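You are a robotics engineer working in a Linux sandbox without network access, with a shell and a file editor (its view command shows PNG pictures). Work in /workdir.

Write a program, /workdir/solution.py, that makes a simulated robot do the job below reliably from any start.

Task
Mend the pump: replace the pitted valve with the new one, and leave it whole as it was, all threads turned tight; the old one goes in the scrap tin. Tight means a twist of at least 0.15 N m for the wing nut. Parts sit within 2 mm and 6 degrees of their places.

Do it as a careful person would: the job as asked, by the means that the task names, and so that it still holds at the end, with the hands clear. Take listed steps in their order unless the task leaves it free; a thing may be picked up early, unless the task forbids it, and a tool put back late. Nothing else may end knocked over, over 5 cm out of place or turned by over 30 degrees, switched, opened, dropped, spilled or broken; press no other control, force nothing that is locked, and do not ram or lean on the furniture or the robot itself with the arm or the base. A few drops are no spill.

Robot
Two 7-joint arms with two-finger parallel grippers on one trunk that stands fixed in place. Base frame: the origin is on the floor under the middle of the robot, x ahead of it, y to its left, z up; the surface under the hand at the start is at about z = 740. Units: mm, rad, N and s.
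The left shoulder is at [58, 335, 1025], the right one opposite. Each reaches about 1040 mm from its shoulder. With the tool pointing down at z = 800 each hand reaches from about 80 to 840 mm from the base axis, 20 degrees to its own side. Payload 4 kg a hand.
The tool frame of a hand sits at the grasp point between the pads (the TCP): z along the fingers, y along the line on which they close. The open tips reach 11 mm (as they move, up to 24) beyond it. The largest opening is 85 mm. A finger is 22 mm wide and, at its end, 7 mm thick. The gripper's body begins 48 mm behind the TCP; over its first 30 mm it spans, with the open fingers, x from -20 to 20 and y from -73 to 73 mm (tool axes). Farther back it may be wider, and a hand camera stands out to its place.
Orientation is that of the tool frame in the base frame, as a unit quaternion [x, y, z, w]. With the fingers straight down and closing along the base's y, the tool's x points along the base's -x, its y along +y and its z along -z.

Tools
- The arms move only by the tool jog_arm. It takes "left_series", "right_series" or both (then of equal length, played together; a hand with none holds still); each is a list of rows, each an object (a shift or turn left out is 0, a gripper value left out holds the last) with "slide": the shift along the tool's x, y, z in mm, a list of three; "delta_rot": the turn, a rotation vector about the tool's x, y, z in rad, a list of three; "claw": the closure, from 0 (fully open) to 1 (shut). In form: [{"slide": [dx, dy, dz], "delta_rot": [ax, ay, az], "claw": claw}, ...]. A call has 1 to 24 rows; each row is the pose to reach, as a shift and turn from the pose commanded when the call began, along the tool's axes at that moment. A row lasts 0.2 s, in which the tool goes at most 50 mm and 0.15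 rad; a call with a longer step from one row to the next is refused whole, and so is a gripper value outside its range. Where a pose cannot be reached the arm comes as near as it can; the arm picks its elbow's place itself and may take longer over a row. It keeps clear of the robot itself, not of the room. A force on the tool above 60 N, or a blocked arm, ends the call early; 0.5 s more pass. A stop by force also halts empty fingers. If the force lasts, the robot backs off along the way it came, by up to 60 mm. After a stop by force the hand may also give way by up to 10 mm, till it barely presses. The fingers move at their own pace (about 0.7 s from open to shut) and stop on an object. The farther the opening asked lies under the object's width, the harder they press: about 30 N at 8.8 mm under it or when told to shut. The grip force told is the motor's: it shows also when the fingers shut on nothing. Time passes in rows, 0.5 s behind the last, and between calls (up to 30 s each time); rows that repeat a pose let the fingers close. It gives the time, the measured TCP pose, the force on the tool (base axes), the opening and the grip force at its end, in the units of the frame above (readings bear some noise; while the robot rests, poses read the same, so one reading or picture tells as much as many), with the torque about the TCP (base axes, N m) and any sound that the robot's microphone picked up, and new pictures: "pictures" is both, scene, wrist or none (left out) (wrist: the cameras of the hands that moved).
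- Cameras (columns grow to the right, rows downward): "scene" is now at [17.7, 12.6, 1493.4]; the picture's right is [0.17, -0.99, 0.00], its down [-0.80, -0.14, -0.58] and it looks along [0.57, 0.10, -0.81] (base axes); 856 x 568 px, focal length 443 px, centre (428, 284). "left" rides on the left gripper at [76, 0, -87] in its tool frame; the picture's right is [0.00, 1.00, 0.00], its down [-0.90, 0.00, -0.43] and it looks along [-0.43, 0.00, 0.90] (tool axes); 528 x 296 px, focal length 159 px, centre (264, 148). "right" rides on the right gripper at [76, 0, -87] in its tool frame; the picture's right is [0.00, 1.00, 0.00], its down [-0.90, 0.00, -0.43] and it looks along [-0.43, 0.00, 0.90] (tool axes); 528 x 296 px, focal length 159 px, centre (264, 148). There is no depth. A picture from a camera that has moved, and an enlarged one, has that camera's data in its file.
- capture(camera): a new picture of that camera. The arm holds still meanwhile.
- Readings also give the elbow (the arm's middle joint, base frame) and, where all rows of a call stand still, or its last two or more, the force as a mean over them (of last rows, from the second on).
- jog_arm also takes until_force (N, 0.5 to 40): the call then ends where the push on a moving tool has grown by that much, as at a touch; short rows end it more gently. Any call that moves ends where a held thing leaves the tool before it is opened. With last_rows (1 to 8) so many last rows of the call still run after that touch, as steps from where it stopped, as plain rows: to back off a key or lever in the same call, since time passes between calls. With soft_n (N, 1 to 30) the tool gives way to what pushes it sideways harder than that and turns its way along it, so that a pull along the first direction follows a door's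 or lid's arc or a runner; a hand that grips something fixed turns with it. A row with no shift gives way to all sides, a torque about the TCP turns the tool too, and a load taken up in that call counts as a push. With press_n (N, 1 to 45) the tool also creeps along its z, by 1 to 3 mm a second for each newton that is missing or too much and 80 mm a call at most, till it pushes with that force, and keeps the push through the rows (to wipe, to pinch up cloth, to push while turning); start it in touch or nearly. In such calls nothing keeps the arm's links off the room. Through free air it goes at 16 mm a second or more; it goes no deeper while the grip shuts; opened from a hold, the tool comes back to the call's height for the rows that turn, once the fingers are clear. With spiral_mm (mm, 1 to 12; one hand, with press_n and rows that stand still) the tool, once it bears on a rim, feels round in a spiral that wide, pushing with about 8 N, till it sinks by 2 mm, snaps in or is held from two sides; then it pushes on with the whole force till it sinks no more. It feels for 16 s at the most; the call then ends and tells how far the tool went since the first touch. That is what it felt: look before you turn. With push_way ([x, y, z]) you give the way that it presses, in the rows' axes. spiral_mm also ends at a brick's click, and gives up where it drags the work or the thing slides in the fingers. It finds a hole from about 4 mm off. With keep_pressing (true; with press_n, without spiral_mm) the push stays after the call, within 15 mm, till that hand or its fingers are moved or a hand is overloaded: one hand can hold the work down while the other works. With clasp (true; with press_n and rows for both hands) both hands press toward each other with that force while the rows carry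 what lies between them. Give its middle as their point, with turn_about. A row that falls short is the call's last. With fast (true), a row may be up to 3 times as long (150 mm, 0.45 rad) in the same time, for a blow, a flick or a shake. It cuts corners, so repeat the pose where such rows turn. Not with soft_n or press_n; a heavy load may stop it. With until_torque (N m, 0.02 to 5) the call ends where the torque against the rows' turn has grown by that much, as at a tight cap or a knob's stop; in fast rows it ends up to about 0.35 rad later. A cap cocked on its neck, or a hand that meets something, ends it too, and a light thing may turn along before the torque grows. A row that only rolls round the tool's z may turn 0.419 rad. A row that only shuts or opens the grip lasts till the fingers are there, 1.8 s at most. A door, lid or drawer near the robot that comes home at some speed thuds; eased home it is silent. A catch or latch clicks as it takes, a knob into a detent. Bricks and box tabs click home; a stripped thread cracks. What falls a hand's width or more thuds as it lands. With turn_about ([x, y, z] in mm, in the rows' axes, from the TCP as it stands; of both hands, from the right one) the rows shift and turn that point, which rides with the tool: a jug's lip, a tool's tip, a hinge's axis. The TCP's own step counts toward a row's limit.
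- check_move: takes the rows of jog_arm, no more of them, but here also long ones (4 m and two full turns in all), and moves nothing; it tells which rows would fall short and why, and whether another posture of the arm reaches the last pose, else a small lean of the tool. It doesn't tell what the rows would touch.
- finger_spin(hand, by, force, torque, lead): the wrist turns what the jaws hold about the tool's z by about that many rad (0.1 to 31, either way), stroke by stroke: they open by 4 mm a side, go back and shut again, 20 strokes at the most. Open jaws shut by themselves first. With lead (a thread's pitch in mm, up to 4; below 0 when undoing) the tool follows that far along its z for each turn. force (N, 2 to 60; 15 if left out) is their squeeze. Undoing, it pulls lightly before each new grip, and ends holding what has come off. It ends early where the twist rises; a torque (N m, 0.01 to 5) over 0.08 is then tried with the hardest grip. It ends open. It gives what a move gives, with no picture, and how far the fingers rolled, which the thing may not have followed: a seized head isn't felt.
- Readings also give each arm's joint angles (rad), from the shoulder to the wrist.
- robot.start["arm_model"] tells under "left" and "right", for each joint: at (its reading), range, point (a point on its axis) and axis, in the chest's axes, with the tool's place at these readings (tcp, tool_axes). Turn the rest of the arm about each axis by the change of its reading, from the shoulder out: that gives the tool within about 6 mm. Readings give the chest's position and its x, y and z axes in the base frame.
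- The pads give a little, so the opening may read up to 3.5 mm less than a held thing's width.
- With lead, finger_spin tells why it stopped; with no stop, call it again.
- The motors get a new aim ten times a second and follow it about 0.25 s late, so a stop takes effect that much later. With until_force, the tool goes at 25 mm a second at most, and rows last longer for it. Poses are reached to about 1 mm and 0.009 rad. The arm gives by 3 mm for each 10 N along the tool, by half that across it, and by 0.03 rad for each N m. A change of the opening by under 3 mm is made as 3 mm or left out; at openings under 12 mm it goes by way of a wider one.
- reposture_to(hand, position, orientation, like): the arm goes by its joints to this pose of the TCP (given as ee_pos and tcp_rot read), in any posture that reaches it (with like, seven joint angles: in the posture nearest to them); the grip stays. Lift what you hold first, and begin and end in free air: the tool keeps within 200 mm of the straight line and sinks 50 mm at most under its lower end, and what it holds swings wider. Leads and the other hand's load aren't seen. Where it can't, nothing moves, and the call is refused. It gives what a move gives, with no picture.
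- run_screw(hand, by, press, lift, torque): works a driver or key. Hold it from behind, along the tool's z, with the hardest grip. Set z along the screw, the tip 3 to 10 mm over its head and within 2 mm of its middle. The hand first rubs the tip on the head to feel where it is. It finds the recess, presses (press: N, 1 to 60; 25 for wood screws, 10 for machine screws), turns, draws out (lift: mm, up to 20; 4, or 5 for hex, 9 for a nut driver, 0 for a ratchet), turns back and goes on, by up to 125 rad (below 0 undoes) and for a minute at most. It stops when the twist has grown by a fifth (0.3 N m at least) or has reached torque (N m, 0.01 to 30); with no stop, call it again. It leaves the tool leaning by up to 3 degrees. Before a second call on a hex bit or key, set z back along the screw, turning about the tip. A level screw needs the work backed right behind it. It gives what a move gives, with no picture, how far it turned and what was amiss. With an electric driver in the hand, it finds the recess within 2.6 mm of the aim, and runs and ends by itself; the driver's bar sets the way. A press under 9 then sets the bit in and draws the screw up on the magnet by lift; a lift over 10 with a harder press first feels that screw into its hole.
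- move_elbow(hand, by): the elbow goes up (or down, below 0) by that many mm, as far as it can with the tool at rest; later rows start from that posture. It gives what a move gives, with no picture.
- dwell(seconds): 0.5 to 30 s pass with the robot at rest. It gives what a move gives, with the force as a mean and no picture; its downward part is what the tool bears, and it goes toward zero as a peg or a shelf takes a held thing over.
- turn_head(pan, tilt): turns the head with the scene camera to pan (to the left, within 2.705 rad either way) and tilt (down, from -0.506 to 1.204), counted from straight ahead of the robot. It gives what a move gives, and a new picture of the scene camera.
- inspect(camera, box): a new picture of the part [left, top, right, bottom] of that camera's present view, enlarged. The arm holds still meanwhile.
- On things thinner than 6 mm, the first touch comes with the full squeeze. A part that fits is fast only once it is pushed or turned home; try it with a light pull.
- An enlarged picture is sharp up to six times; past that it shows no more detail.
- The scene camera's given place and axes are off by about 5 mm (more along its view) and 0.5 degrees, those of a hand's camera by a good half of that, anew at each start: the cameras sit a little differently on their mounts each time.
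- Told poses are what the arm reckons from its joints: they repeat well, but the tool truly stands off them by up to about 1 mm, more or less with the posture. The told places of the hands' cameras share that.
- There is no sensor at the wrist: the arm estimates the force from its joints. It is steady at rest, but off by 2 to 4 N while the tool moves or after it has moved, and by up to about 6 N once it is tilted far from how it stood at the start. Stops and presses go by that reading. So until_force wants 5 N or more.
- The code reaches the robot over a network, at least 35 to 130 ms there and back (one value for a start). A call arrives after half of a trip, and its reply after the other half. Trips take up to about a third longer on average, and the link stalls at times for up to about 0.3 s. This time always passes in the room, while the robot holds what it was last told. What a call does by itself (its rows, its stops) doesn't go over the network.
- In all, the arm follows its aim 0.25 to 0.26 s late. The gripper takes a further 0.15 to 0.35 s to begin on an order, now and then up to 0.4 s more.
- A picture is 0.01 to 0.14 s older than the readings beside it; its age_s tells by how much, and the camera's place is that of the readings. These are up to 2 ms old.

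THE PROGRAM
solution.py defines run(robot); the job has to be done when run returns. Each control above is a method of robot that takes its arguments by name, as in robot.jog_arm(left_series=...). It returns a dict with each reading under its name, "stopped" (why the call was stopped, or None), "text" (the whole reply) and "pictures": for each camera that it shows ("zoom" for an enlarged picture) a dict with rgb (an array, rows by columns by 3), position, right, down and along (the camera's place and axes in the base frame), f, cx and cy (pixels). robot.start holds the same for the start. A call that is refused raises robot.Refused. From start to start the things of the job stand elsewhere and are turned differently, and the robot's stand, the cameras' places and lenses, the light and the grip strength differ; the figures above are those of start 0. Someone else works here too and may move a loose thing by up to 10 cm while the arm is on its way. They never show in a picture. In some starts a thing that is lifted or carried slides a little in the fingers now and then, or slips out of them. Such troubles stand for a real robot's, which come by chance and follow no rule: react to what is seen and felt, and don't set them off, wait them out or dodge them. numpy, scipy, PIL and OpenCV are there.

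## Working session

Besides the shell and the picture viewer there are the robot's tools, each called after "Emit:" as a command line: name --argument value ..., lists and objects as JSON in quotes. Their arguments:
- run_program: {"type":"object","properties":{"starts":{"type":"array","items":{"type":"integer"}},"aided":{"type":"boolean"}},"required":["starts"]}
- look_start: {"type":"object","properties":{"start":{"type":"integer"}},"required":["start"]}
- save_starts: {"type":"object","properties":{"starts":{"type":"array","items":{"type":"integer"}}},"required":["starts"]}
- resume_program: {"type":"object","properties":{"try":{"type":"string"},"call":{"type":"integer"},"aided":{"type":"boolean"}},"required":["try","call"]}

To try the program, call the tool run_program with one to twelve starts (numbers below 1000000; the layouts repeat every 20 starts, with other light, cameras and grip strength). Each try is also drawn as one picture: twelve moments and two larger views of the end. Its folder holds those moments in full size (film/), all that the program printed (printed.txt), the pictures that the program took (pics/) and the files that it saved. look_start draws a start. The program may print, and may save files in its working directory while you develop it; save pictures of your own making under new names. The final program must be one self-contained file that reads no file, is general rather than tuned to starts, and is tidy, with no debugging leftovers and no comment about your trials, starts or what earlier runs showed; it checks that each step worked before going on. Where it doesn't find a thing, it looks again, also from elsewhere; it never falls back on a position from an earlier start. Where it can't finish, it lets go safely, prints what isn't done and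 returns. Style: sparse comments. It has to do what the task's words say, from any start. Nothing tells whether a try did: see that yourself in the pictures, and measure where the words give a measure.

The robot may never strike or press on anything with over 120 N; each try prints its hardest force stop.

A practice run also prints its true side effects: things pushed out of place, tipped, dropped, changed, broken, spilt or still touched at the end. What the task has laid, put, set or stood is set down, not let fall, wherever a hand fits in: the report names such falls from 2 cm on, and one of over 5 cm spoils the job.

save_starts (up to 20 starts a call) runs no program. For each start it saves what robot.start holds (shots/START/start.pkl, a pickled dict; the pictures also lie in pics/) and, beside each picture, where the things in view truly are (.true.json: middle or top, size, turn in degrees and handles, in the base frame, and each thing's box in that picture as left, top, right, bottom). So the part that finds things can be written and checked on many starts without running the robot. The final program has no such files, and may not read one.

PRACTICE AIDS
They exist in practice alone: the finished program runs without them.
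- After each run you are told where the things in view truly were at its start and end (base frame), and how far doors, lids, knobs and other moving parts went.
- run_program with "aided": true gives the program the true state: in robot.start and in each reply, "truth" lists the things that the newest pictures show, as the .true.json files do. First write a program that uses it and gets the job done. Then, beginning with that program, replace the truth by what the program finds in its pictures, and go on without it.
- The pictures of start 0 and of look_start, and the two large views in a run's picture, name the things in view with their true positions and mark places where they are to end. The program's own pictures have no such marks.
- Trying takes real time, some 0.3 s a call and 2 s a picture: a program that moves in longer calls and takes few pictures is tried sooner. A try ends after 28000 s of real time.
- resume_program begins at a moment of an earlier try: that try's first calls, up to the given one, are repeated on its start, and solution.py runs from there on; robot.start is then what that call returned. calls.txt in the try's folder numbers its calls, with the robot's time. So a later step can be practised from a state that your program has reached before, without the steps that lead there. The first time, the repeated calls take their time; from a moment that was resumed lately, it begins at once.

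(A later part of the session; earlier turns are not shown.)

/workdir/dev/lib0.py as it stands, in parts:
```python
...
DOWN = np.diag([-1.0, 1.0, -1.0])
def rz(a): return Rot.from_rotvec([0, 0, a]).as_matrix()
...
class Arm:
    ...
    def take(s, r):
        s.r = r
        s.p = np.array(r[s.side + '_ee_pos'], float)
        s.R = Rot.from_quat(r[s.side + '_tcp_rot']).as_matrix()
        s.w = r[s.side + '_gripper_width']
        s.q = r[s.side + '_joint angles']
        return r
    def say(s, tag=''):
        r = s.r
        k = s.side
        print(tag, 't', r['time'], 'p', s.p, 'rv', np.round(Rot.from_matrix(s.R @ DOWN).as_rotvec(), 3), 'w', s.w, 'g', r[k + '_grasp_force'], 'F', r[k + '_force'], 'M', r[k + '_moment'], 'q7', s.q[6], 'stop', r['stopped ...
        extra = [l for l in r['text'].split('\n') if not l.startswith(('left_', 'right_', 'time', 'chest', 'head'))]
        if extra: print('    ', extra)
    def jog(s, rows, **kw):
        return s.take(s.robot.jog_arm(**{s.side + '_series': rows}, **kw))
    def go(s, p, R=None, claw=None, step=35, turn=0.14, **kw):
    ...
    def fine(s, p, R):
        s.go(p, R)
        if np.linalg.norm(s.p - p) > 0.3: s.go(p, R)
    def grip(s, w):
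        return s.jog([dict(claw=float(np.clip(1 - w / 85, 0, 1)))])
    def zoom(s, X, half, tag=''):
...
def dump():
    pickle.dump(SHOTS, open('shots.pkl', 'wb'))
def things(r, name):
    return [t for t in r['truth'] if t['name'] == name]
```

```bash
cd /workdir; ls runs/003_start1; cut -c1-330 runs/003_start1/printed.txt; python3 -c "
import json,pickle
for i in range(20,40):
    T={}
    for c in ['scene','left','right']:
        d=json.load(open(f'shots/{i}/pics/000_{c}.true.json'))
        for t in d['things']:
            T.setdefault(t['name'],t)
    f=lambda n: (T[n].get('centre'),T[n]['yaw'],T[n].get('tilt')) if n in T else None
    print(i,'vessel',f('air vessel')[0],'valve',f('new valve'),'tin',f('scrap tin'))
"
cat > dev/tile.py <<'EOF'
import cv2, numpy as np, pickle, sys
def tile(ims, cols, out, w=None, labels=None):
    w = w or 1600 // cols
    h = int(w * ims[0].shape[0] / ims[0].shape[1])
    T = []
    for i, im in enumerate(ims):
        t = cv2.resize(im, (w, h), interpolation=cv2.INTER_AREA if im.shape[1] > w else cv2.INTER_CUBIC)
        if labels: cv2.putText(t, str(labels[i]), (4, 16), 0, 0.5, (0, 0, 255), 2)
        T.append(t)
    while len(T) % cols: T.append(np.zeros_like(T[0]))
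    cv2.imwrite(out, np.vstack([np.hstack(T[k:k + cols]) for k in range(0, len(T), cols)]))
if __name__ == '__main__':
    S = pickle.load(open(sys.argv[1] + '/shots.pkl', 'rb'))
    idx = eval(sys.argv[3]) if len(sys.argv) > 3 else range(len(S))
    tile([S[i]['pic']['rgb'][..., ::-1].copy() for i in idx], int(sys.argv[2]), '/workdir/pics/t.png', labels=['%d %s' % (i, S[i]['tag']) for i in idx])
EOF
python3 dev/tile.py runs/003_start1 3
```

```text
calls.txt
film
film.png
pics
printed.txt
shots.pkl
solution.py
parked t 2.5 p [ 400.3 -379.7 1099.5] rv [0.002 0.    0.002] w 85.2 g 0.1 F [-0.8, 2.0, -0.1] M [-0.03, 0.1, -0.12] q7 3.056 stop None
     ["right joints allow a turn about the tool's z of: [6.283, -0.873]"]
view t 6.5 p [5.156e+02 2.000e-01 9.257e+02] rv [-0.002  0.002  0.002] w 85.2 g 0.0 F [-0.2, 1.0, 0.7] M [-0.22, -0.03, -0.08] q7 2.271 stop None
     ["left joints allow a turn about the tool's z of: [1.047, -6.109]"]
view t 11.7 p [ 5.151e+02 -2.000e-01  9.247e+02] rv [ 0.002 -0.004  1.568] w 85.2 g 0.1 F [0.2, 0.8, -0.1] M [-0.05, 0.05, 0.04] q7 0.874 stop None
     ["left joints allow a turn about the tool's z of: [2.618, -4.538]"]
view t 16.7 p [ 5.151e+02 -2.000e-01  9.256e+02] rv [0.    0.006 3.142] w 85.2 g 0.1 F [1.1, 0.5, 0.2] M [0.07, 0.16, -0.06] q7 -0.508 stop None
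     ["left joints allow a turn about the tool's z of: [4.189, -2.967]"]
view t 21.8 p [515.1  -1.  925.2] rv [ 0.004  0.002 -1.574] w 85.2 g 0.1 F [0.1, -0.5, 0.2] M [0.06, -0.01, 0.11] q7 -1.895 stop None
     ["left joints allow a turn about the tool's z of: [5.76, -1.396]"]
grip 40 t 33.5 p [515.   39.7 950.2] rv [-0.002  0.     0.   ] w 40.5 g 0.0 F [0.1, -0.4, -0.3] M [-0.02, -0.06, 0.05] q7 2.334 stop None
     ["left joints allow a turn about the tool's z of: [1.047, -6.283]"]
grip 20 t 34.8 p [515.   39.7 950.2] rv [-0.002  0.     0.   ] w 20.4 g 0.1 F [0.2, -0.4, -0.2] M [-0.01, -0.05, 0.05] q7 2.334 stop None
     ["left joints allow a turn about the tool's z of: [1.047, -6.283]"]
grip 0 t 36.1 p [515.   39.8 950.2] rv [-0.002  0.     0.   ] w 0.0 g 31.3 F [0.2, -0.4, -0.3] M [-0.02, -0.05, 0.05] q7 2.334 stop None
     ["left joints allow a turn about the tool's z of: [1.047, -6.283]"]
at nut t 39.4 p [514.6  39.8 895.7] rv [0.    0.004 0.   ] w 39.9 g 0.0 F [-1.1, 0.3, 0.2] M [-0.03, -0.25, 0.02] q7 2.306 stop None
     ["left joints allow a turn about the tool's z of: [1.222, -6.283]"]
shut t 40.7 p [514.9  40.3 896. ] rv [0.002 0.004 0.   ] w 33.6 g 43.1 F [-1.2, 1.0, 1.3] M [0.43, -0.16, 0.1] q7 2.306 stop None
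     ["left joints allow a turn about the tool's z of: [1.222, -6.283]"]
{'stopped': None, 'text': 'left hand would fall short: row 1 (row 1: joint 4 at its end (1 is at the shoulder); short by 137.0 mm and 0.0 rad; no clear posture reaches the last pose from here)', 'left hand would fall short': 'row 1 (row 1: joint 4 at its end (1 is at the shoulder); short by 137.0 mm and 0.0 rad; no clear posture
20 vessel [615.0, 50.0, 838.0] valve ([721.0, 251.0, 773.0], -132.0, 0) tin None
21 vessel [515.0, 0.0, 838.0] valve ([565.0, 121.0, 773.0], 31.0, 0) tin ([580.0, -175.0, 766.0], -90.0, 0)
22 vessel [465.0, 0.0, 838.0] valve ([449.0, 229.0, 773.0], 159.0, 0) tin ([530.0, -175.0, 766.0], -90.0, 0)
23 vessel [465.0, -100.0, 838.0] valve ([584.0, 55.0, 773.0], -68.0, 0) tin ([530.0, -275.0, 766.0], -90.0, 0)
24 vessel [665.0, -50.0, 838.0] valve ([600.0, 58.0, 773.0], -125.0, 0) tin None
25 vessel [565.0, -100.0, 838.0] valve ([491.0, 4.0, 773.0], 12.0, 0) tin None
26 vessel [515.0, 0.0, 838.0] valve ([619.0, 282.0, 754.0], 70.0, 120) tin None
27 vessel [565.0, -100.0, 838.0] valve ([553.0, 71.0, 767.0], -105.0, 111) tin ([575.0, -239.0, 766.0], 7.0, 0)
28 vessel [665.0, 50.0, 838.0] valve ([580.0, 60.0, 773.0], 158.0, 0) tin None
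29 vessel [465.0, 50.0, 838.0] valve ([448.0, 282.0, 773.0], -164.0, 0) tin ([530.0, -125.0, 766.0], -90.0, 0)
30 vessel [565.0, 50.0, 838.0] valve ([704.0, 148.0, 773.0], 76.0, 0) tin None
31 vessel [465.0, -50.0, 838.0] valve ([464.0, 147.0, 773.0], -162.0, 0) tin ([530.0, -225.0, 766.0], -90.0, 0)
32 vessel [465.0, 50.0, 838.0] valve ([373.0, 47.0, 773.0], 49.0, 0) tin ([530.0, -125.0, 766.0], -90.0, 0)
33 vessel [465.0, 50.0, 838.0] valve ([618.0, 229.0, 761.0], 150.0, 0) tin ([530.0, -125.0, 766.0], -90.0, 0)
34 vessel [515.0, 100.0, 838.0] valve ([460.0, 225.0, 773.0], -79.0, 0) tin None
35 vessel [565.0, -100.0, 838.0] valve ([578.0, 28.0, 773.0], -11.0, 0) tin ([630.0, -275.0, 766.0], -90.0, 0)
36 vessel [465.0, -50.0, 838.0] valve ([587.0, 134.0, 767.0], -92.0, 111) tin ([530.0, -225.0, 766.0], -90.0, 0)
37 vessel [515.0, -100.0, 838.0] valve ([633.0, 130.0, 773.0], 162.0, 0) tin ([580.0, -275.0, 766.0], -90.0, 0)
38 vessel [565.0, 0.0, 838.0] valve ([596.0, 102.0, 773.0], 93.0, 0) tin ([630.0, -175.0, 766.0], -90.0, 0)
39 vessel [515.0, 50.0, 838.0] valve ([481.0, 180.0, 773.0], -34.0, 0) tin None
```

View /workdir/pics/t.png

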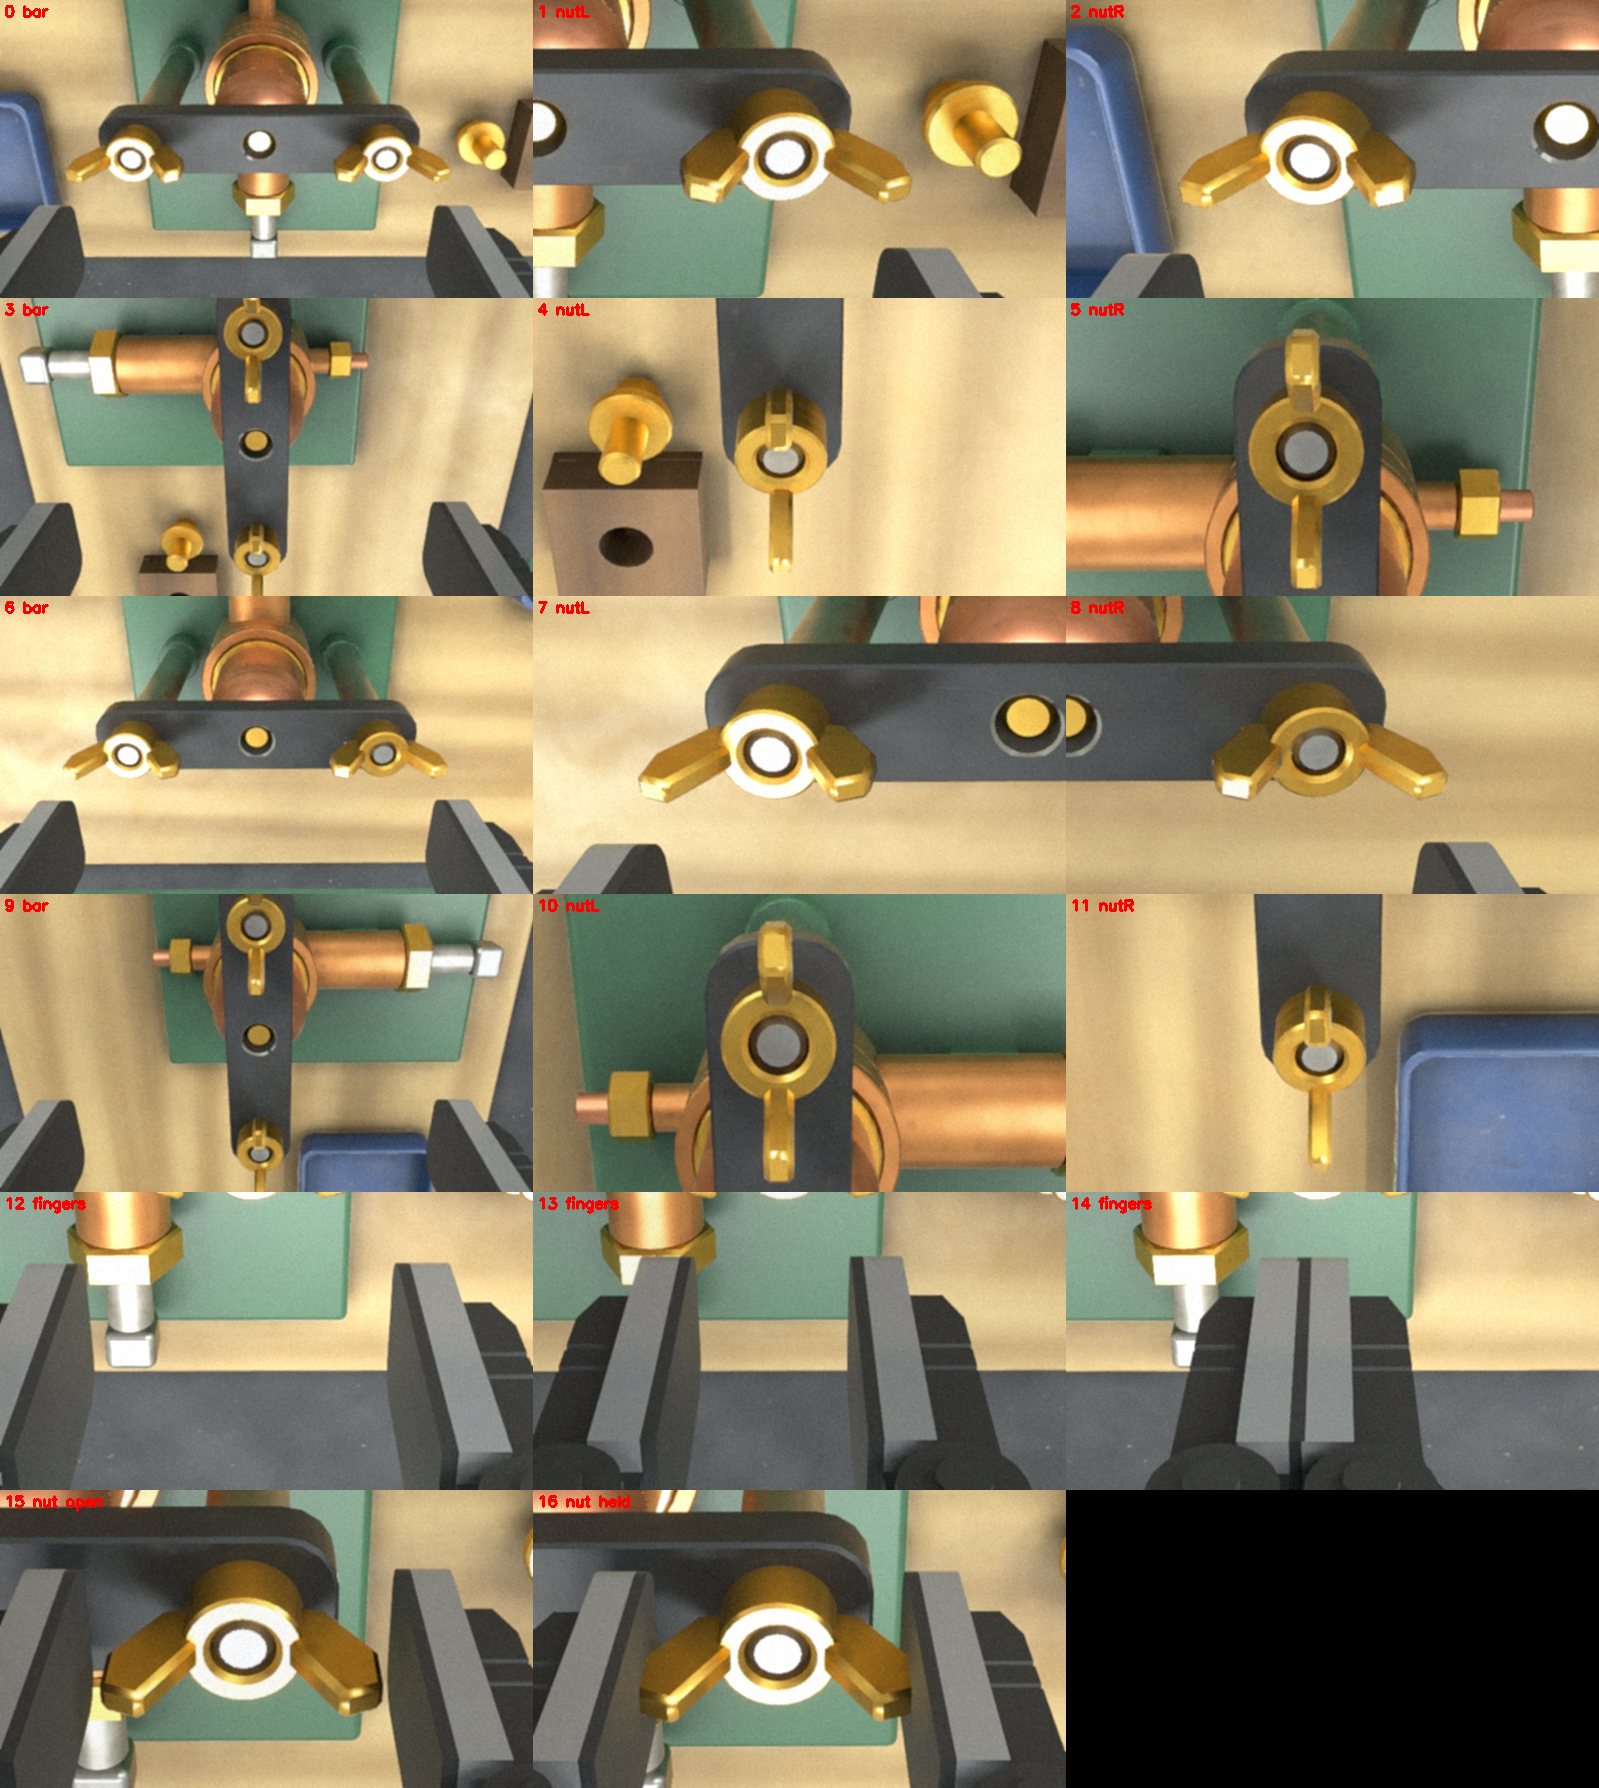

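```bash
cd /workdir; cat > dev/e2.py <<'EOF'
def nuts(r): return [(t['centre'], t['yaw'], t['tilt']) for t in things(r, 'wing nut')]
def run(robot):
    L, R = Arm(robot, 'left'), Arm(robot, 'right')
    L.f = 159.3
    c = np.array([515., 0, 864])
    n = c + [0, 40, 0]
    L.grip(46)
    L.fine([n[0], n[1], 871.5 + 24], rz(np.pi / 2) @ DOWN); L.say('at nut')
    L.grip(0); L.say('shut')
    L.zoom(n + [0, 0, 14], 44, 'held')
    for k in range(8):
        L.jog([dict(delta_rot=[0, 0, -0.1 * (i + 1)]) for i in range(4)]); L.say('turn')
    L.zoom(n + [0, 0, 14], 44, 'turned')
    print(nuts(robot.capture(camera='left')))
    for k in range(4):
        r = L.take(robot.finger_spin(hand='left', by=-6.28, force=20, lead=-1.0)); L.say('spin')
        L.zoom(n + [0, 0, 14], 44, 'spun')
        print(nuts(robot.capture(camera='left')))
    dump()
EOF
cat dev/lib0.py dev/e2.py > solution.py; tail -5 runs/003_start1/calls.txt
```

```text
42 39.4 s jog_arm
43 39.5 s inspect
44 40.7 s jog_arm
45 40.9 s inspect
46 41.0 s check_move
```

Emit:
resume_program --try "003_start1" --call 45 --aided true

```text
start 1: the program ran to its end; ended at 196 s after 27 calls; force stops 0; side effects: none; picture: runs/005_start1/film.png
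truly, at the start (base frame, mm): new valve middle [565.0, 121.0, 773.0], turned 31.0 degrees; air vessel middle [515.0, 0.0, 838.0], turned -90.0 degrees; clamp bar middle [515.0, 0.0, 864.0], turned -90.0 degrees; wing nut middle [515.0, 40.0, 879.0], turned -90.0 degrees; wing nut middle [515.0, -40.0, 879.0], turned -90.0 degrees; pump tin top [580.0, -175.0, 759.0], turned -90.0 degrees; scrap tin middle [580.0, -175.0, 766.0], turned -90.0 degrees; feed pump middle [545.0, 0.0, 817.0], turned -90.0 degrees; pump kit board middle [510.0, 0.0, 758.0], turned -90.0 degrees; safety valve middle [455.0, 315.0, 769.0], turned -90.0 degrees; grease cup middle [375.0, 315.0, 758.0], turned -90.0 degrees; engine lamp middle [453.0, 385.0, 773.0], turned -90.0 degrees
truly, at the end (base frame, mm): new valve middle [565.0, 121.0, 773.0], turned 31.0 degrees; air vessel middle [515.0, 0.0, 838.0], turned -90.0 degrees; clamp bar middle [515.0, 0.0, 864.0], turned -90.0 degrees; wing nut middle [515.0, 40.0, 880.0], turned 164.0 degrees; wing nut middle [515.0, -40.0, 879.0], turned -90.0 degrees; pump tin top [580.0, -175.0, 759.0], turned -90.0 degrees; feed pump middle [545.0, 0.0, 817.0], turned -90.0 degrees; pump kit board middle [510.0, 0.0, 758.0], turned -90.0 degrees; scrap tin middle [580.0, -175.0, 766.0], turned -90.0 degrees; safety valve middle [455.0, 315.0, 769.0], turned -90.0 degrees; grease cup middle [375.0, 315.0, 758.0], turned -90.0 degrees; leaflet middle [846.0, -41.0, 873.0], turned -91.0 degrees; wooden tray middle [470.0, -420.0, 754.0], turned -90.0 degrees; engine lamp middle [453.0, 385.0, 773.0], turned -90.0 degrees; carrying block middle [570.0, 395.0, 752.0], turned -90.0 degrees; grease cup middle [375.0, 385.0, 758.0], turned -90.0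 degrees
] M [0.09, -0.1, -0.13] q7 0.26 stop None
     ["left joints allow a turn about the tool's z of: [3.491, -4.014]"]
turn t 51.7 p [515.5  40.  895.1] rv [-0.006 -0.003  2.772] w 15.9 g 42.9 F [4.6, -1.1, 0.0] M [0.12, 0.29, -0.02] q7 -0.079 stop None
     ["left joints allow a turn about the tool's z of: [4.014, -3.491]"]
turn t 53.1 p [515.4  40.2 895.2] rv [ 0.009 -0.    -3.114] w 15.9 g 42.5 F [3.3, -0.7, 0.0] M [-0.03, 0.0, -0.03] q7 -0.422 stop None
     ["left joints allow a turn about the tool's z of: [4.363, -3.142]"]
turn t 54.6 p [515.4  40.4 895.2] rv [ 0.008  0.006 -2.71 ] w 15.9 g 42.7 F [1.6, -0.4, -0.1] M [0.23, -0.15, 0.07] q7 -0.775 stop None
     ["left joints allow a turn about the tool's z of: [4.712, -2.793]"]
turn t 56.0 p [515.3  40.6 895.3] rv [ 0.008 -0.    -2.312] w 15.9 g 42.8 F [3.8, 0.3, 0.1] M [0.03, 0.01, -0.12] q7 -1.121 stop None
     ["left joints allow a turn about the tool's z of: [5.061, -2.269]"]
turn t 57.4 p [515.1  40.7 895.4] rv [ 0.005 -0.    -1.909] w 15.9 g 42.4 F [0.6, 0.9, 0.6] M [0.25, -0.13, -0.05] q7 -1.459 stop None
     ["left joints allow a turn about the tool's z of: [5.585, -1.92]"]
turn t 58.8 p [515.   40.7 895.4] rv [ 0.004 -0.002 -1.51 ] w 15.9 g 42.7 F [-1.3, 2.1, -1.1] M [0.14, -0.16, -0.07] q7 -1.808 stop None
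     ["left joints allow a turn about the tool's z of: [5.934, -1.571]"]
[([515.0, 40.0, 880.0], 93.0, 0), ([515.0, -40.0, 879.0], -90.0, 0)]
spin t 95.8 p [514.9  39.7 897.1] rv [ 0.015  0.002 -1.511] w 24.3 g 0.1 F [0.3, -0.6, -0.1] M [0.08, 0.05, -0.05] q7 -1.892 stop None
     ['fingers rolled: -6.283', 'strokes: 3']
[([515.0, 40.0, 880.0], 119.0, 0), ([515.0, -40.0, 879.0], -90.0, 0)]
spin t 133.1 p [514.9  41.5 898.8] rv [ 0.013  0.002 -1.517] w 24.3 g 0.1 F [-0.2, -0.1, -0.5] M [0.02, -0.06, -0.08] q7 -1.927 stop None
     ['fingers rolled: -6.283', 'strokes: 3']
[([515.0, 40.0, 880.0], 117.0, 0), ([515.0, -40.0, 879.0], -90.0, 0)]
spin t 168.4 p [516.5  39.5 903.8] rv [-0.017 -0.014  2.853] w 3.9 g 39.0 F [0.0, 0.5, -0.8] M [-0.18, -0.08, -0.05] q7 -0.279 stop the grip shut on nothing
     ['fingers rolled: -4.363', 'strokes: 2', 'stopped: the grip shut on nothing']
[([515.0, 40.0, 880.0], -17.0, 0), ([515.0, -40.0, 879.0], -90.0, 0)]
spin t 195.8 p [515.1  39.9 904.9] rv [ 0.008  0.004 -0.287] w 12.9 g 0.1 F [0.6, -0.3, -0.4] M [0.05, 0.03, -0.01] q7 -3.023 stop None
     ['fingers rolled: -6.283', 'strokes: 3']
[([515.0, 40.0, 880.0], 164.0, 0), ([515.0, -40.0, 879.0], -90.0, 0)]
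```

```bash
cd /workdir; grep -v "joints allow" runs/005_start1/printed.txt | head -8 | cut -c1-200; python3 dev/tile.py runs/005_start1 3
```

```text
at nut t 45.9 p [514.8  39.7 895.2] rv [0.    0.002 1.568] w 46.5 g 0.2 F [0.8, -0.9, -0.4] M [0.14, 0.16, -0.02] q7 0.958 stop None
shut t 47.3 p [514.9  39.7 894.9] rv [-0.007 -0.002  1.568] w 15.9 g 43.0 F [-0.1, -0.1, 0.3] M [0.12, 0.03, 0.01] q7 0.955 stop None
turn t 48.8 p [515.1  39.7 894.9] rv [-0.005 -0.005  1.969] w 15.9 g 42.6 F [0.0, -0.4, -0.3] M [0.15, -0.1, 0.01] q7 0.606 stop None
turn t 50.2 p [515.3  39.8 895. ] rv [-0.005 -0.005  2.368] w 15.9 g 42.7 F [2.1, -1.4, -0.8] M [0.09, -0.1, -0.13] q7 0.26 stop None
turn t 51.7 p [515.5  40.  895.1] rv [-0.006 -0.003  2.772] w 15.9 g 42.9 F [4.6, -1.1, 0.0] M [0.12, 0.29, -0.02] q7 -0.079 stop None
turn t 53.1 p [515.4  40.2 895.2] rv [ 0.009 -0.    -3.114] w 15.9 g 42.5 F [3.3, -0.7, 0.0] M [-0.03, 0.0, -0.03] q7 -0.422 stop None
turn t 54.6 p [515.4  40.4 895.2] rv [ 0.008  0.006 -2.71 ] w 15.9 g 42.7 F [1.6, -0.4, -0.1] M [0.23, -0.15, 0.07] q7 -0.775 stop None
turn t 56.0 p [515.3  40.6 895.3] rv [ 0.008 -0.    -2.312] w 15.9 g 42.8 F [3.8, 0.3, 0.1] M [0.03, 0.01, -0.12] q7 -1.121 stop None
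```

View /workdir/pics/t.png

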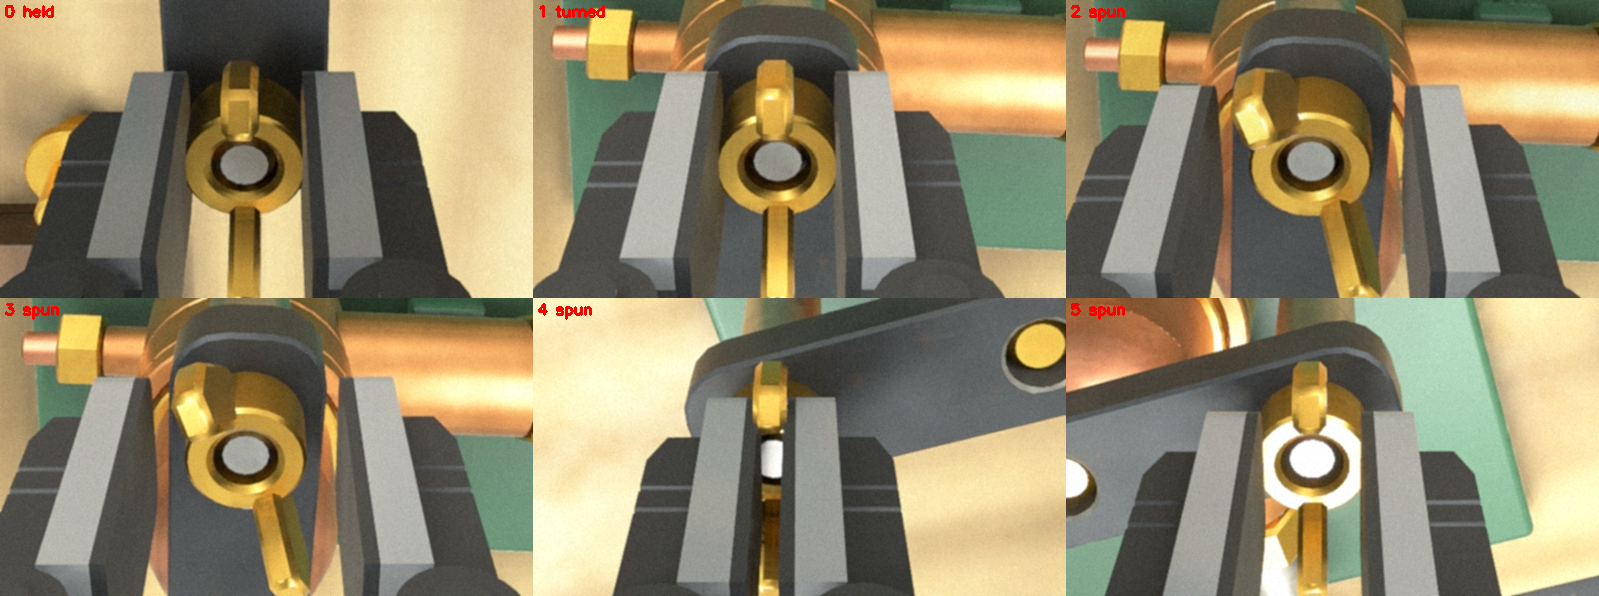

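```bash
cd /workdir
sed -i "s/if not l.startswith(('left_', 'right_', 'time', 'chest', 'head'))/if not l.startswith(('left_', 'right_', 'time', 'chest', 'head', 'left joints', 'right joints'))/" dev/lib0.py
cat > dev/e2.py <<'EOF'
def nuts(r): return [(t['centre'], t['yaw'], t['tilt']) for t in things(r, 'wing nut')]
def roll(A, a, **kw):
    n = int(np.ceil(abs(a) / 0.41))
    return A.jog([dict(delta_rot=[0, 0, a * (i + 1) / n]) for i in range(n)], **kw)
def run(robot):
    t0 = time.time()
    L, R = Arm(robot, 'left'), Arm(robot, 'right')
    L.f = 159.3
    c = np.array([515., 0, 864])
    n = c + [0, 40, 0]
    L.grip(44)
    z = 871.5 + 24
    for k in range(22):
        L.fine([n[0], n[1], z], rz(np.pi / 2) @ DOWN)
        L.grip(0); L.say('shut')
        roll(L, -np.pi); L.say('turned')
        z0 = L.p[2]
        L.jog([dict(slide=[0, 0, -3])]); L.say('pulled')
        free = L.r['left_force'][2] > -4
        L.zoom(n + [0, 0, 14], 44, 'k%d' % k)
        print(k, nuts(L.r), nuts(robot.capture(camera='left')), time.time() - t0)
        if free: break
        L.jog([dict(slide=[0, 0, 3])])
        z += 0.5
        L.grip(44)
        roll(L, np.pi)
    L.go(L.p + [0, 0, 30]); L.say('up')
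    L.zoom(L.p + [0, 0, -20], 44, 'up')
    L.zoom(n + [0, 0, 8], 44, 'stud')
    dump()
EOF
cat dev/lib0.py dev/e2.py > solution.py
```

```text
(no output)
```

Emit:
resume_program --try "003_start1" --call 45 --aided true

```text
start 1: the program ran to its end; ended at 102 s after 51 calls; force stops 0; side effects: none; picture: runs/006_start1/film.png
truly, at the start (base frame, mm): new valve middle [565.0, 121.0, 773.0], turned 31.0 degrees; air vessel middle [515.0, 0.0, 838.0], turned -90.0 degrees; clamp bar middle [515.0, 0.0, 864.0], turned -90.0 degrees; wing nut middle [515.0, 40.0, 879.0], turned -90.0 degrees; wing nut middle [515.0, -40.0, 879.0], turned -90.0 degrees; pump tin top [580.0, -175.0, 759.0], turned -90.0 degrees; scrap tin middle [580.0, -175.0, 766.0], turned -90.0 degrees; feed pump middle [545.0, 0.0, 817.0], turned -90.0 degrees; pump kit board middle [510.0, 0.0, 758.0], turned -90.0 degrees; safety valve middle [455.0, 315.0, 769.0], turned -90.0 degrees; grease cup middle [375.0, 315.0, 758.0], turned -90.0 degrees; engine lamp middle [453.0, 385.0, 773.0], turned -90.0 degrees
truly, at the end (base frame, mm): new valve middle [565.0, 121.0, 773.0], turned 31.0 degrees; air vessel middle [511.0, 12.0, 838.0], turned -93.0 degrees; clamp bar middle [511.0, 12.0, 864.0], turned -93.0 degrees; wing nut middle [513.0, 52.0, 883.0], turned 93.0 degrees; wing nut middle [509.0, -28.0, 879.0], turned -93.0 degrees; pump tin top [580.0, -175.0, 759.0], turned -90.0 degrees; feed pump middle [541.0, 11.0, 817.0], turned -93.0 degrees; pump kit board middle [510.0, 0.0, 758.0], turned -90.0 degrees; scrap tin middle [580.0, -175.0, 766.0], turned -90.0 degrees; safety valve middle [455.0, 315.0, 769.0], turned -90.0 degrees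; leaflet middle [846.0, -41.0, 873.0], turned -91.0 degrees; wooden tray middle [470.0, -420.0, 754.0], turned -90.0 degrees; carrying block middle [570.0, 395.0, 752.0], turned -90.0 degrees; whistle middle [455.0, 450.0, 777.0], turned -90.0 degrees
)] [([515.0, 40.0, 880.0], 90.0, 0), ([515.0, -40.0, 879.0], -90.0, 0)] 18.98667335510254
shut t 59.9 p [514.8  40.  896.2] rv [0.    0.009 1.565] w 15.9 g 42.5 F [-1.7, 0.0, -0.3] M [0.06, 0.01, -0.14] q7 0.435 stop None
turned t 62.7 p [515.3  40.8 897.1] rv [-0.004 -0.002 -1.565] w 15.9 g 42.8 F [-2.1, 3.8, 0.7] M [0.18, -0.03, -0.12] q7 -1.464 stop None
pulled t 63.5 p [515.3  40.7 897.1] rv [-0.002  0.    -1.564] w 15.9 g 42.7 F [-0.5, 3.0, -4.3] M [0.2, -0.07, -0.12] q7 -1.466 stop None
1 [([515.0, 40.0, 881.0], -90.0, 0), ([515.0, -40.0, 879.0], -90.0, 0)] [([515.0, 40.0, 881.0], -90.0, 0), ([515.0, -40.0, 879.0], -90.0, 0)] 38.76580595970154
shut t 72.8 p [514.9  40.7 897.4] rv [0.002 0.002 1.568] w 15.9 g 42.8 F [0.8, -0.2, -0.5] M [0.03, 0.01, 0.01] q7 0.424 stop None
turned t 75.6 p [515.3  39.7 898.2] rv [-0.004 -0.013 -1.565] w 15.9 g 42.5 F [2.7, -1.2, 1.1] M [0.06, -0.03, -0.1] q7 -1.459 stop None
pulled t 76.4 p [515.3  39.7 898.2] rv [-0.004 -0.011 -1.565] w 15.9 g 43.1 F [4.2, -2.2, -4.2] M [0.06, -0.12, -0.11] q7 -1.461 stop None
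2 [([515.0, 40.0, 881.0], 92.0, 0), ([515.0, -40.0, 879.0], -90.0, 0)] [([515.0, 40.0, 881.0], 92.0, 0), ([515.0, -40.0, 879.0], -90.0, 0)] 58.951329946517944
shut t 85.3 p [514.7  39.1 897.1] rv [ 0.002 -0.007  1.572] w 15.9 g 42.4 F [-1.8, 0.5, 0.8] M [-0.07, -0.13, -0.01] q7 0.414 stop None
turned t 88.1 p [515.3  40.8 898. ] rv [ 0.007 -0.002 -1.562] w 15.9 g 42.9 F [-1.1, 2.3, -0.6] M [0.23, -0.06, -0.13] q7 -1.473 stop None
pulled t 88.9 p [515.3  40.7 898.1] rv [ 0.009  0.    -1.562] w 15.9 g 43.1 F [0.5, 1.5, -5.7] M [0.24, -0.08, -0.14] q7 -1.475 stop None
3 [([515.0, 40.0, 882.0], -88.0, 0), ([515.0, -40.0, 879.0], -90.0, 0)] [([515.0, 40.0, 882.0], -88.0, 0), ([515.0, -40.0, 879.0], -90.0, 0)] 78.7749502658844
shut t 97.3 p [514.7  40.4 897.9] rv [ 0.002 -0.002  1.568] w 15.9 g 43.1 F [-0.8, 0.0, 0.9] M [0.09, -0.17, -0.09] q7 0.424 stop None
turned t 100.3 p [515.3  39.7 898.8] rv [-0.002 -0.004 -1.574] w 15.9 g 43.0 F [1.4, -1.0, 0.1] M [0.08, -0.09, -0.02] q7 -1.461 stop None
pulled t 101.1 p [515.3  39.7 898.8] rv [-0.002 -0.004 -1.574] w 15.9 g 42.9 F [1.1, -2.0, -3.9] M [0.05, -0.16, 0.01] q7 -1.461 stop None
4 [([515.0, 40.0, 883.0], 92.0, 0), ([515.0, -40.0, 879.0], -90.0, 0)] [([515.0, 40.0, 883.0], 92.0, 0), ([515.0, -40.0, 879.0], -90.0, 0)] 97.3773787021637
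up t 102.1 p [514.6  42.8 923.2] rv [-0.002  0.007 -1.568] w 0.0 g 23.5 F [0.4, 1.6, -5.3] M [-0.19, 0.08, -0.07] q7 -1.489 stop None
```

```bash
cd /workdir
cat > dev/e2.py <<'EOF'
def nuts(r): return [(t['centre'], t['yaw'], t['tilt']) for t in things(r, 'wing nut')]
def roll(A, a, **kw):
    n = int(np.ceil(abs(a) / 0.41))
    return A.jog([dict(delta_rot=[0, 0, a * (i + 1) / n]) for i in range(n)], **kw)
def run(robot):
    t0 = time.time()
    L, R = Arm(robot, 'left'), Arm(robot, 'right')
    L.f = 159.3
    c = np.array([515., 0, 864])
    n = c + [0, 40, 0]
    L.grip(44)
    z = 871.5 + 24
    L.fine([n[0], n[1], z], rz(np.pi / 2) @ DOWN)
    a = np.pi * 1.5 - 0.4
    for k in range(14):
        L.grip(0); L.say('shut')
        roll(L, -a); L.say('turned')
        z0 = L.p[2]
        L.jog([dict(slide=[0, 0, -3.5])]); L.say('pulled')
        free = L.p[2] - z0 > 2.5
        L.zoom(n + [0, 0, 14], 44, 'k%d' % k)
        print(k, nuts(L.r), time.time() - t0)
        if free: break
        L.jog([dict(slide=[0, 0, 3.5 - 1.3 * a / 6.28])])
        L.grip(44)
        a = 2 * np.pi
        roll(L, a)
    if free:
        L.go(L.p + [0, 0, 30]); L.say('up')
        L.zoom(L.p + [0, 0, -20], 44, 'up')
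        L.zoom(n + [0, 0, 8], 44, 'stud')
    dump()
EOF
cat dev/lib0.py dev/e2.py > solution.py
```

```text
(no output)
```

Emit:
resume_program --try "003_start1" --call 45 --aided true

```text
start 1: the program ran to its end; ended at 152 s after 52 calls; force stops 0; side effects: pump nut0 is still touched; picture: runs/007_start1/film.png
truly, at the start (base frame, mm): new valve middle [565.0, 121.0, 773.0], turned 31.0 degrees; air vessel middle [515.0, 0.0, 838.0], turned -90.0 degrees; clamp bar middle [515.0, 0.0, 864.0], turned -90.0 degrees; wing nut middle [515.0, 40.0, 879.0], turned -90.0 degrees; wing nut middle [515.0, -40.0, 879.0], turned -90.0 degrees; pump tin top [580.0, -175.0, 759.0], turned -90.0 degrees; scrap tin middle [580.0, -175.0, 766.0], turned -90.0 degrees; feed pump middle [545.0, 0.0, 817.0], turned -90.0 degrees; pump kit board middle [510.0, 0.0, 758.0], turned -90.0 degrees; safety valve middle [455.0, 315.0, 769.0], turned -90.0 degrees; grease cup middle [375.0, 315.0, 758.0], turned -90.0 degrees; engine lamp middle [453.0, 385.0, 773.0], turned -90.0 degrees
truly, at the end (base frame, mm): new valve middle [565.0, 121.0, 773.0], turned 31.0 degrees; air vessel middle [515.0, 0.0, 838.0], turned -90.0 degrees; clamp bar middle [515.0, 0.0, 864.0], turned -90.0 degrees; wing nut middle [514.0, 41.0, 920.0], turned 156.0 degrees; wing nut middle [515.0, -40.0, 879.0], turned -90.0 degrees; pump tin top [580.0, -175.0, 759.0], turned -90.0 degrees; feed pump middle [545.0, 0.0, 817.0], turned -90.0 degrees; pump kit board middle [510.0, 0.0, 758.0], turned -90.0 degrees; scrap tin middle [580.0, -175.0, 766.0], turned -90.0 degrees; safety valve middle [455.0, 315.0, 769.0], turned -90.0 degrees; leaflet middle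 [846.0, -41.0, 873.0], turned -91.0 degrees; grease cup middle [375.0, 315.0, 758.0], turned -90.0 degrees; wooden tray middle [470.0, -420.0, 754.0], turned -90.0 degrees; engine lamp middle [453.0, 385.0, 773.0], turned -90.0 degrees; carrying block middle [570.0, 395.0, 752.0], turned -90.0 degrees; grease cup middle [375.0, 385.0, 758.0], turned -90.0 degrees
d t 84.8 p [515.8  39.8 899.4] rv [-0.002 -0.008 -0.397] w 15.9 g 42.5 F [-0.2, 1.8, 3.9] M [-0.24, -0.13, 0.06] q7 -2.559 stop None
pulled t 85.7 p [515.8  39.8 899.5] rv [ 0.    -0.008 -0.399] w 15.9 g 42.8 F [2.5, 0.8, -2.8] M [-0.23, -0.2, 0.07] q7 -2.559 stop None
2 [([515.0, 40.0, 883.0], 156.0, 0), ([515.0, -40.0, 879.0], -90.0, 0)] 67.58231687545776
shut t 95.2 p [515.3  39.9 899. ] rv [ 0.002 -0.004 -0.403] w 15.9 g 42.8 F [1.2, 1.1, -0.3] M [0.0, 0.1, 0.02] q7 2.288 stop None
turned t 101.0 p [515.8  39.7 900.6] rv [-0.002 -0.008 -0.394] w 15.9 g 42.8 F [-0.5, 1.0, 3.5] M [0.02, -0.2, 0.01] q7 -2.525 stop None
pulled t 101.8 p [515.9  39.7 900.6] rv [-0.002 -0.006 -0.394] w 15.9 g 42.8 F [1.7, -0.1, -3.2] M [0.02, -0.28, 0.06] q7 -2.525 stop None
3 [([515.0, 40.0, 884.0], 157.0, 0), ([515.0, -40.0, 879.0], -90.0, 0)] 91.45207214355469
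shut t 111.5 p [515.   40.2 900.5] rv [-0.002 -0.008 -0.405] w 15.9 g 42.7 F [-0.1, 0.2, 1.0] M [0.17, -0.05, -0.05] q7 2.274 stop None
turned t 117.3 p [515.4  40.  902.1] rv [-0.002 -0.008 -0.394] w 15.9 g 42.6 F [1.2, 1.0, 3.6] M [-0.17, 0.04, -0.02] q7 -2.567 stop None
pulled t 118.2 p [515.4  40.  902.1] rv [ 0.    -0.008 -0.397] w 15.9 g 42.8 F [3.3, 0.2, -4.2] M [-0.19, 0.0, 0.0] q7 -2.567 stop None
4 [([515.0, 40.0, 885.0], 156.0, 0), ([515.0, -40.0, 879.0], -90.0, 0)] 115.7587022781372
shut t 128.2 p [515.3  40.  901.6] rv [ 0.002 -0.004 -0.405] w 15.9 g 42.4 F [0.5, -0.1, 1.0] M [0.2, 0.12, -0.07] q7 2.276 stop None
turned t 134.0 p [515.7  39.7 903. ] rv [-0.002 -0.006 -0.401] w 15.9 g 42.3 F [2.8, 1.2, 2.2] M [-0.3, -0.04, 0.0] q7 -2.573 stop None
pulled t 134.8 p [515.7  39.8 903.1] rv [-0.002 -0.008 -0.399] w 15.9 g 42.8 F [4.7, 0.7, -3.1] M [-0.19, -0.06, -0.04] q7 -2.574 stop None
5 [([515.0, 40.0, 887.0], 156.0, 0), ([515.0, -40.0, 879.0], -90.0, 0)] 138.84415793418884
shut t 144.3 p [514.9  40.  903.1] rv [ 0.    -0.004 -0.403] w 15.9 g 42.5 F [-1.0, -1.4, 0.1] M [0.26, -0.04, 0.05] q7 2.342 stop None
turned t 150.1 p [515.1  39.7 903.8] rv [ 0.002 -0.006 -0.397] w 15.9 g 42.4 F [0.1, -0.3, 3.1] M [0.11, 0.01, -0.19] q7 -2.552 stop None
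pulled t 150.9 p [515.1  39.7 906.8] rv [ 0.004 -0.006 -0.399] w 15.9 g 42.8 F [0.4, -0.7, -1.2] M [0.11, 0.03, -0.11] q7 -2.552 stop None
6 [([514.0, 40.0, 890.0], 157.0, 0), ([515.0, -40.0, 879.0], -90.0, 0)] 160.63571047782898
up t 151.8 p [514.9  40.2 936.9] rv [ 0.002 -0.002 -0.399] w 15.9 g 42.8 F [-1.1, -0.1, -0.9] M [-0.12, -0.16, -0.05] q7 -2.578 stop None
```

```bash
cd /workdir; d=$(ls -d runs/* | tail -1); cut -c1-170 $d/printed.txt;  python3 dev/tile.py $d 4
```

```text
shut t 47.3 p [515.   40.  895.5] rv [-0.004 -0.002  1.571] w 15.9 g 42.8 F [1.4, -0.4, 0.7] M [0.07, 0.01, 0.05] q7 0.955 stop None
turned t 51.6 p [514.9  40.2 896.7] rv [-0.002 -0.006 -0.401] w 15.9 g 42.8 F [2.8, 0.1, 2.7] M [0.02, 0.45, 0.04] q7 -2.532 stop None
pulled t 52.4 p [514.9  40.2 896.7] rv [-0.002 -0.004 -0.401] w 15.9 g 43.1 F [3.6, -0.4, -4.0] M [0.03, 0.36, 0.05] q7 -2.531 stop None
0 [([515.0, 40.0, 880.0], 157.0, 0), ([515.0, -40.0, 879.0], -90.0, 0)] 18.710400581359863
shut t 62.6 p [515.2  40.  896.2] rv [ 0.002 -0.004 -0.401] w 15.9 g 42.8 F [0.3, -0.1, 1.4] M [0.11, 0.03, -0.02] q7 2.286 stop None
turned t 68.4 p [515.8  39.9 897.5] rv [-0.004 -0.008 -0.401] w 15.9 g 42.4 F [3.0, 0.5, 1.7] M [-0.11, 0.1, -0.04] q7 -2.581 stop None
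pulled t 69.2 p [515.8  39.9 897.5] rv [-0.004 -0.008 -0.403] w 15.9 g 42.6 F [4.4, -0.1, -3.5] M [-0.19, 0.06, -0.04] q7 -2.58 stop None
1 [([515.0, 40.0, 882.0], 157.0, 0), ([515.0, -40.0, 879.0], -90.0, 0)] 43.40721416473389
shut t 78.9 p [515.4  40.1 898.3] rv [ 0.002  0.    -0.401] w 15.9 g 43.1 F [2.3, 0.2, 0.5] M [-0.01, 0.1, 0.08] q7 2.36 stop None
turned t 84.8 p [515.8  39.8 899.4] rv [-0.002 -0.008 -0.397] w 15.9 g 42.5 F [-0.2, 1.8, 3.9] M [-0.24, -0.13, 0.06] q7 -2.559 stop None
pulled t 85.7 p [515.8  39.8 899.5] rv [ 0.    -0.008 -0.399] w 15.9 g 42.8 F [2.5, 0.8, -2.8] M [-0.23, -0.2, 0.07] q7 -2.559 stop None
2 [([515.0, 40.0, 883.0], 156.0, 0), ([515.0, -40.0, 879.0], -90.0, 0)] 67.58231687545776
shut t 95.2 p [515.3  39.9 899. ] rv [ 0.002 -0.004 -0.403] w 15.9 g 42.8 F [1.2, 1.1, -0.3] M [0.0, 0.1, 0.02] q7 2.288 stop None
turned t 101.0 p [515.8  39.7 900.6] rv [-0.002 -0.008 -0.394] w 15.9 g 42.8 F [-0.5, 1.0, 3.5] M [0.02, -0.2, 0.01] q7 -2.525 stop None
pulled t 101.8 p [515.9  39.7 900.6] rv [-0.002 -0.006 -0.394] w 15.9 g 42.8 F [1.7, -0.1, -3.2] M [0.02, -0.28, 0.06] q7 -2.525 stop None
3 [([515.0, 40.0, 884.0], 157.0, 0), ([515.0, -40.0, 879.0], -90.0, 0)] 91.45207214355469
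shut t 111.5 p [515.   40.2 900.5] rv [-0.002 -0.008 -0.405] w 15.9 g 42.7 F [-0.1, 0.2, 1.0] M [0.17, -0.05, -0.05] q7 2.274 stop None
turned t 117.3 p [515.4  40.  902.1] rv [-0.002 -0.008 -0.394] w 15.9 g 42.6 F [1.2, 1.0, 3.6] M [-0.17, 0.04, -0.02] q7 -2.567 stop None
pulled t 118.2 p [515.4  40.  902.1] rv [ 0.    -0.008 -0.397] w 15.9 g 42.8 F [3.3, 0.2, -4.2] M [-0.19, 0.0, 0.0] q7 -2.567 stop None
4 [([515.0, 40.0, 885.0], 156.0, 0), ([515.0, -40.0, 879.0], -90.0, 0)] 115.7587022781372
shut t 128.2 p [515.3  40.  901.6] rv [ 0.002 -0.004 -0.405] w 15.9 g 42.4 F [0.5, -0.1, 1.0] M [0.2, 0.12, -0.07] q7 2.276 stop None
turned t 134.0 p [515.7  39.7 903. ] rv [-0.002 -0.006 -0.401] w 15.9 g 42.3 F [2.8, 1.2, 2.2] M [-0.3, -0.04, 0.0] q7 -2.573 stop None
pulled t 134.8 p [515.7  39.8 903.1] rv [-0.002 -0.008 -0.399] w 15.9 g 42.8 F [4.7, 0.7, -3.1] M [-0.19, -0.06, -0.04] q7 -2.574 stop None
5 [([515.0, 40.0, 887.0], 156.0, 0), ([515.0, -40.0, 879.0], -90.0, 0)] 138.84415793418884
shut t 144.3 p [514.9  40.  903.1] rv [ 0.    -0.004 -0.403] w 15.9 g 42.5 F [-1.0, -1.4, 0.1] M [0.26, -0.04, 0.05] q7 2.342 stop None
turned t 150.1 p [515.1  39.7 903.8] rv [ 0.002 -0.006 -0.397] w 15.9 g 42.4 F [0.1, -0.3, 3.1] M [0.11, 0.01, -0.19] q7 -2.552 stop None
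pulled t 150.9 p [515.1  39.7 906.8] rv [ 0.004 -0.006 -0.399] w 15.9 g 42.8 F [0.4, -0.7, -1.2] M [0.11, 0.03, -0.11] q7 -2.552 stop None
6 [([514.0, 40.0, 890.0], 157.0, 0), ([515.0, -40.0, 879.0], -90.0, 0)] 160.63571047782898
up t 151.8 p [514.9  40.2 936.9] rv [ 0.002 -0.002 -0.399] w 15.9 g 42.8 F [-1.1, -0.1, -0.9] M [-0.12, -0.16, -0.05] q7 -2.578 stop None
```

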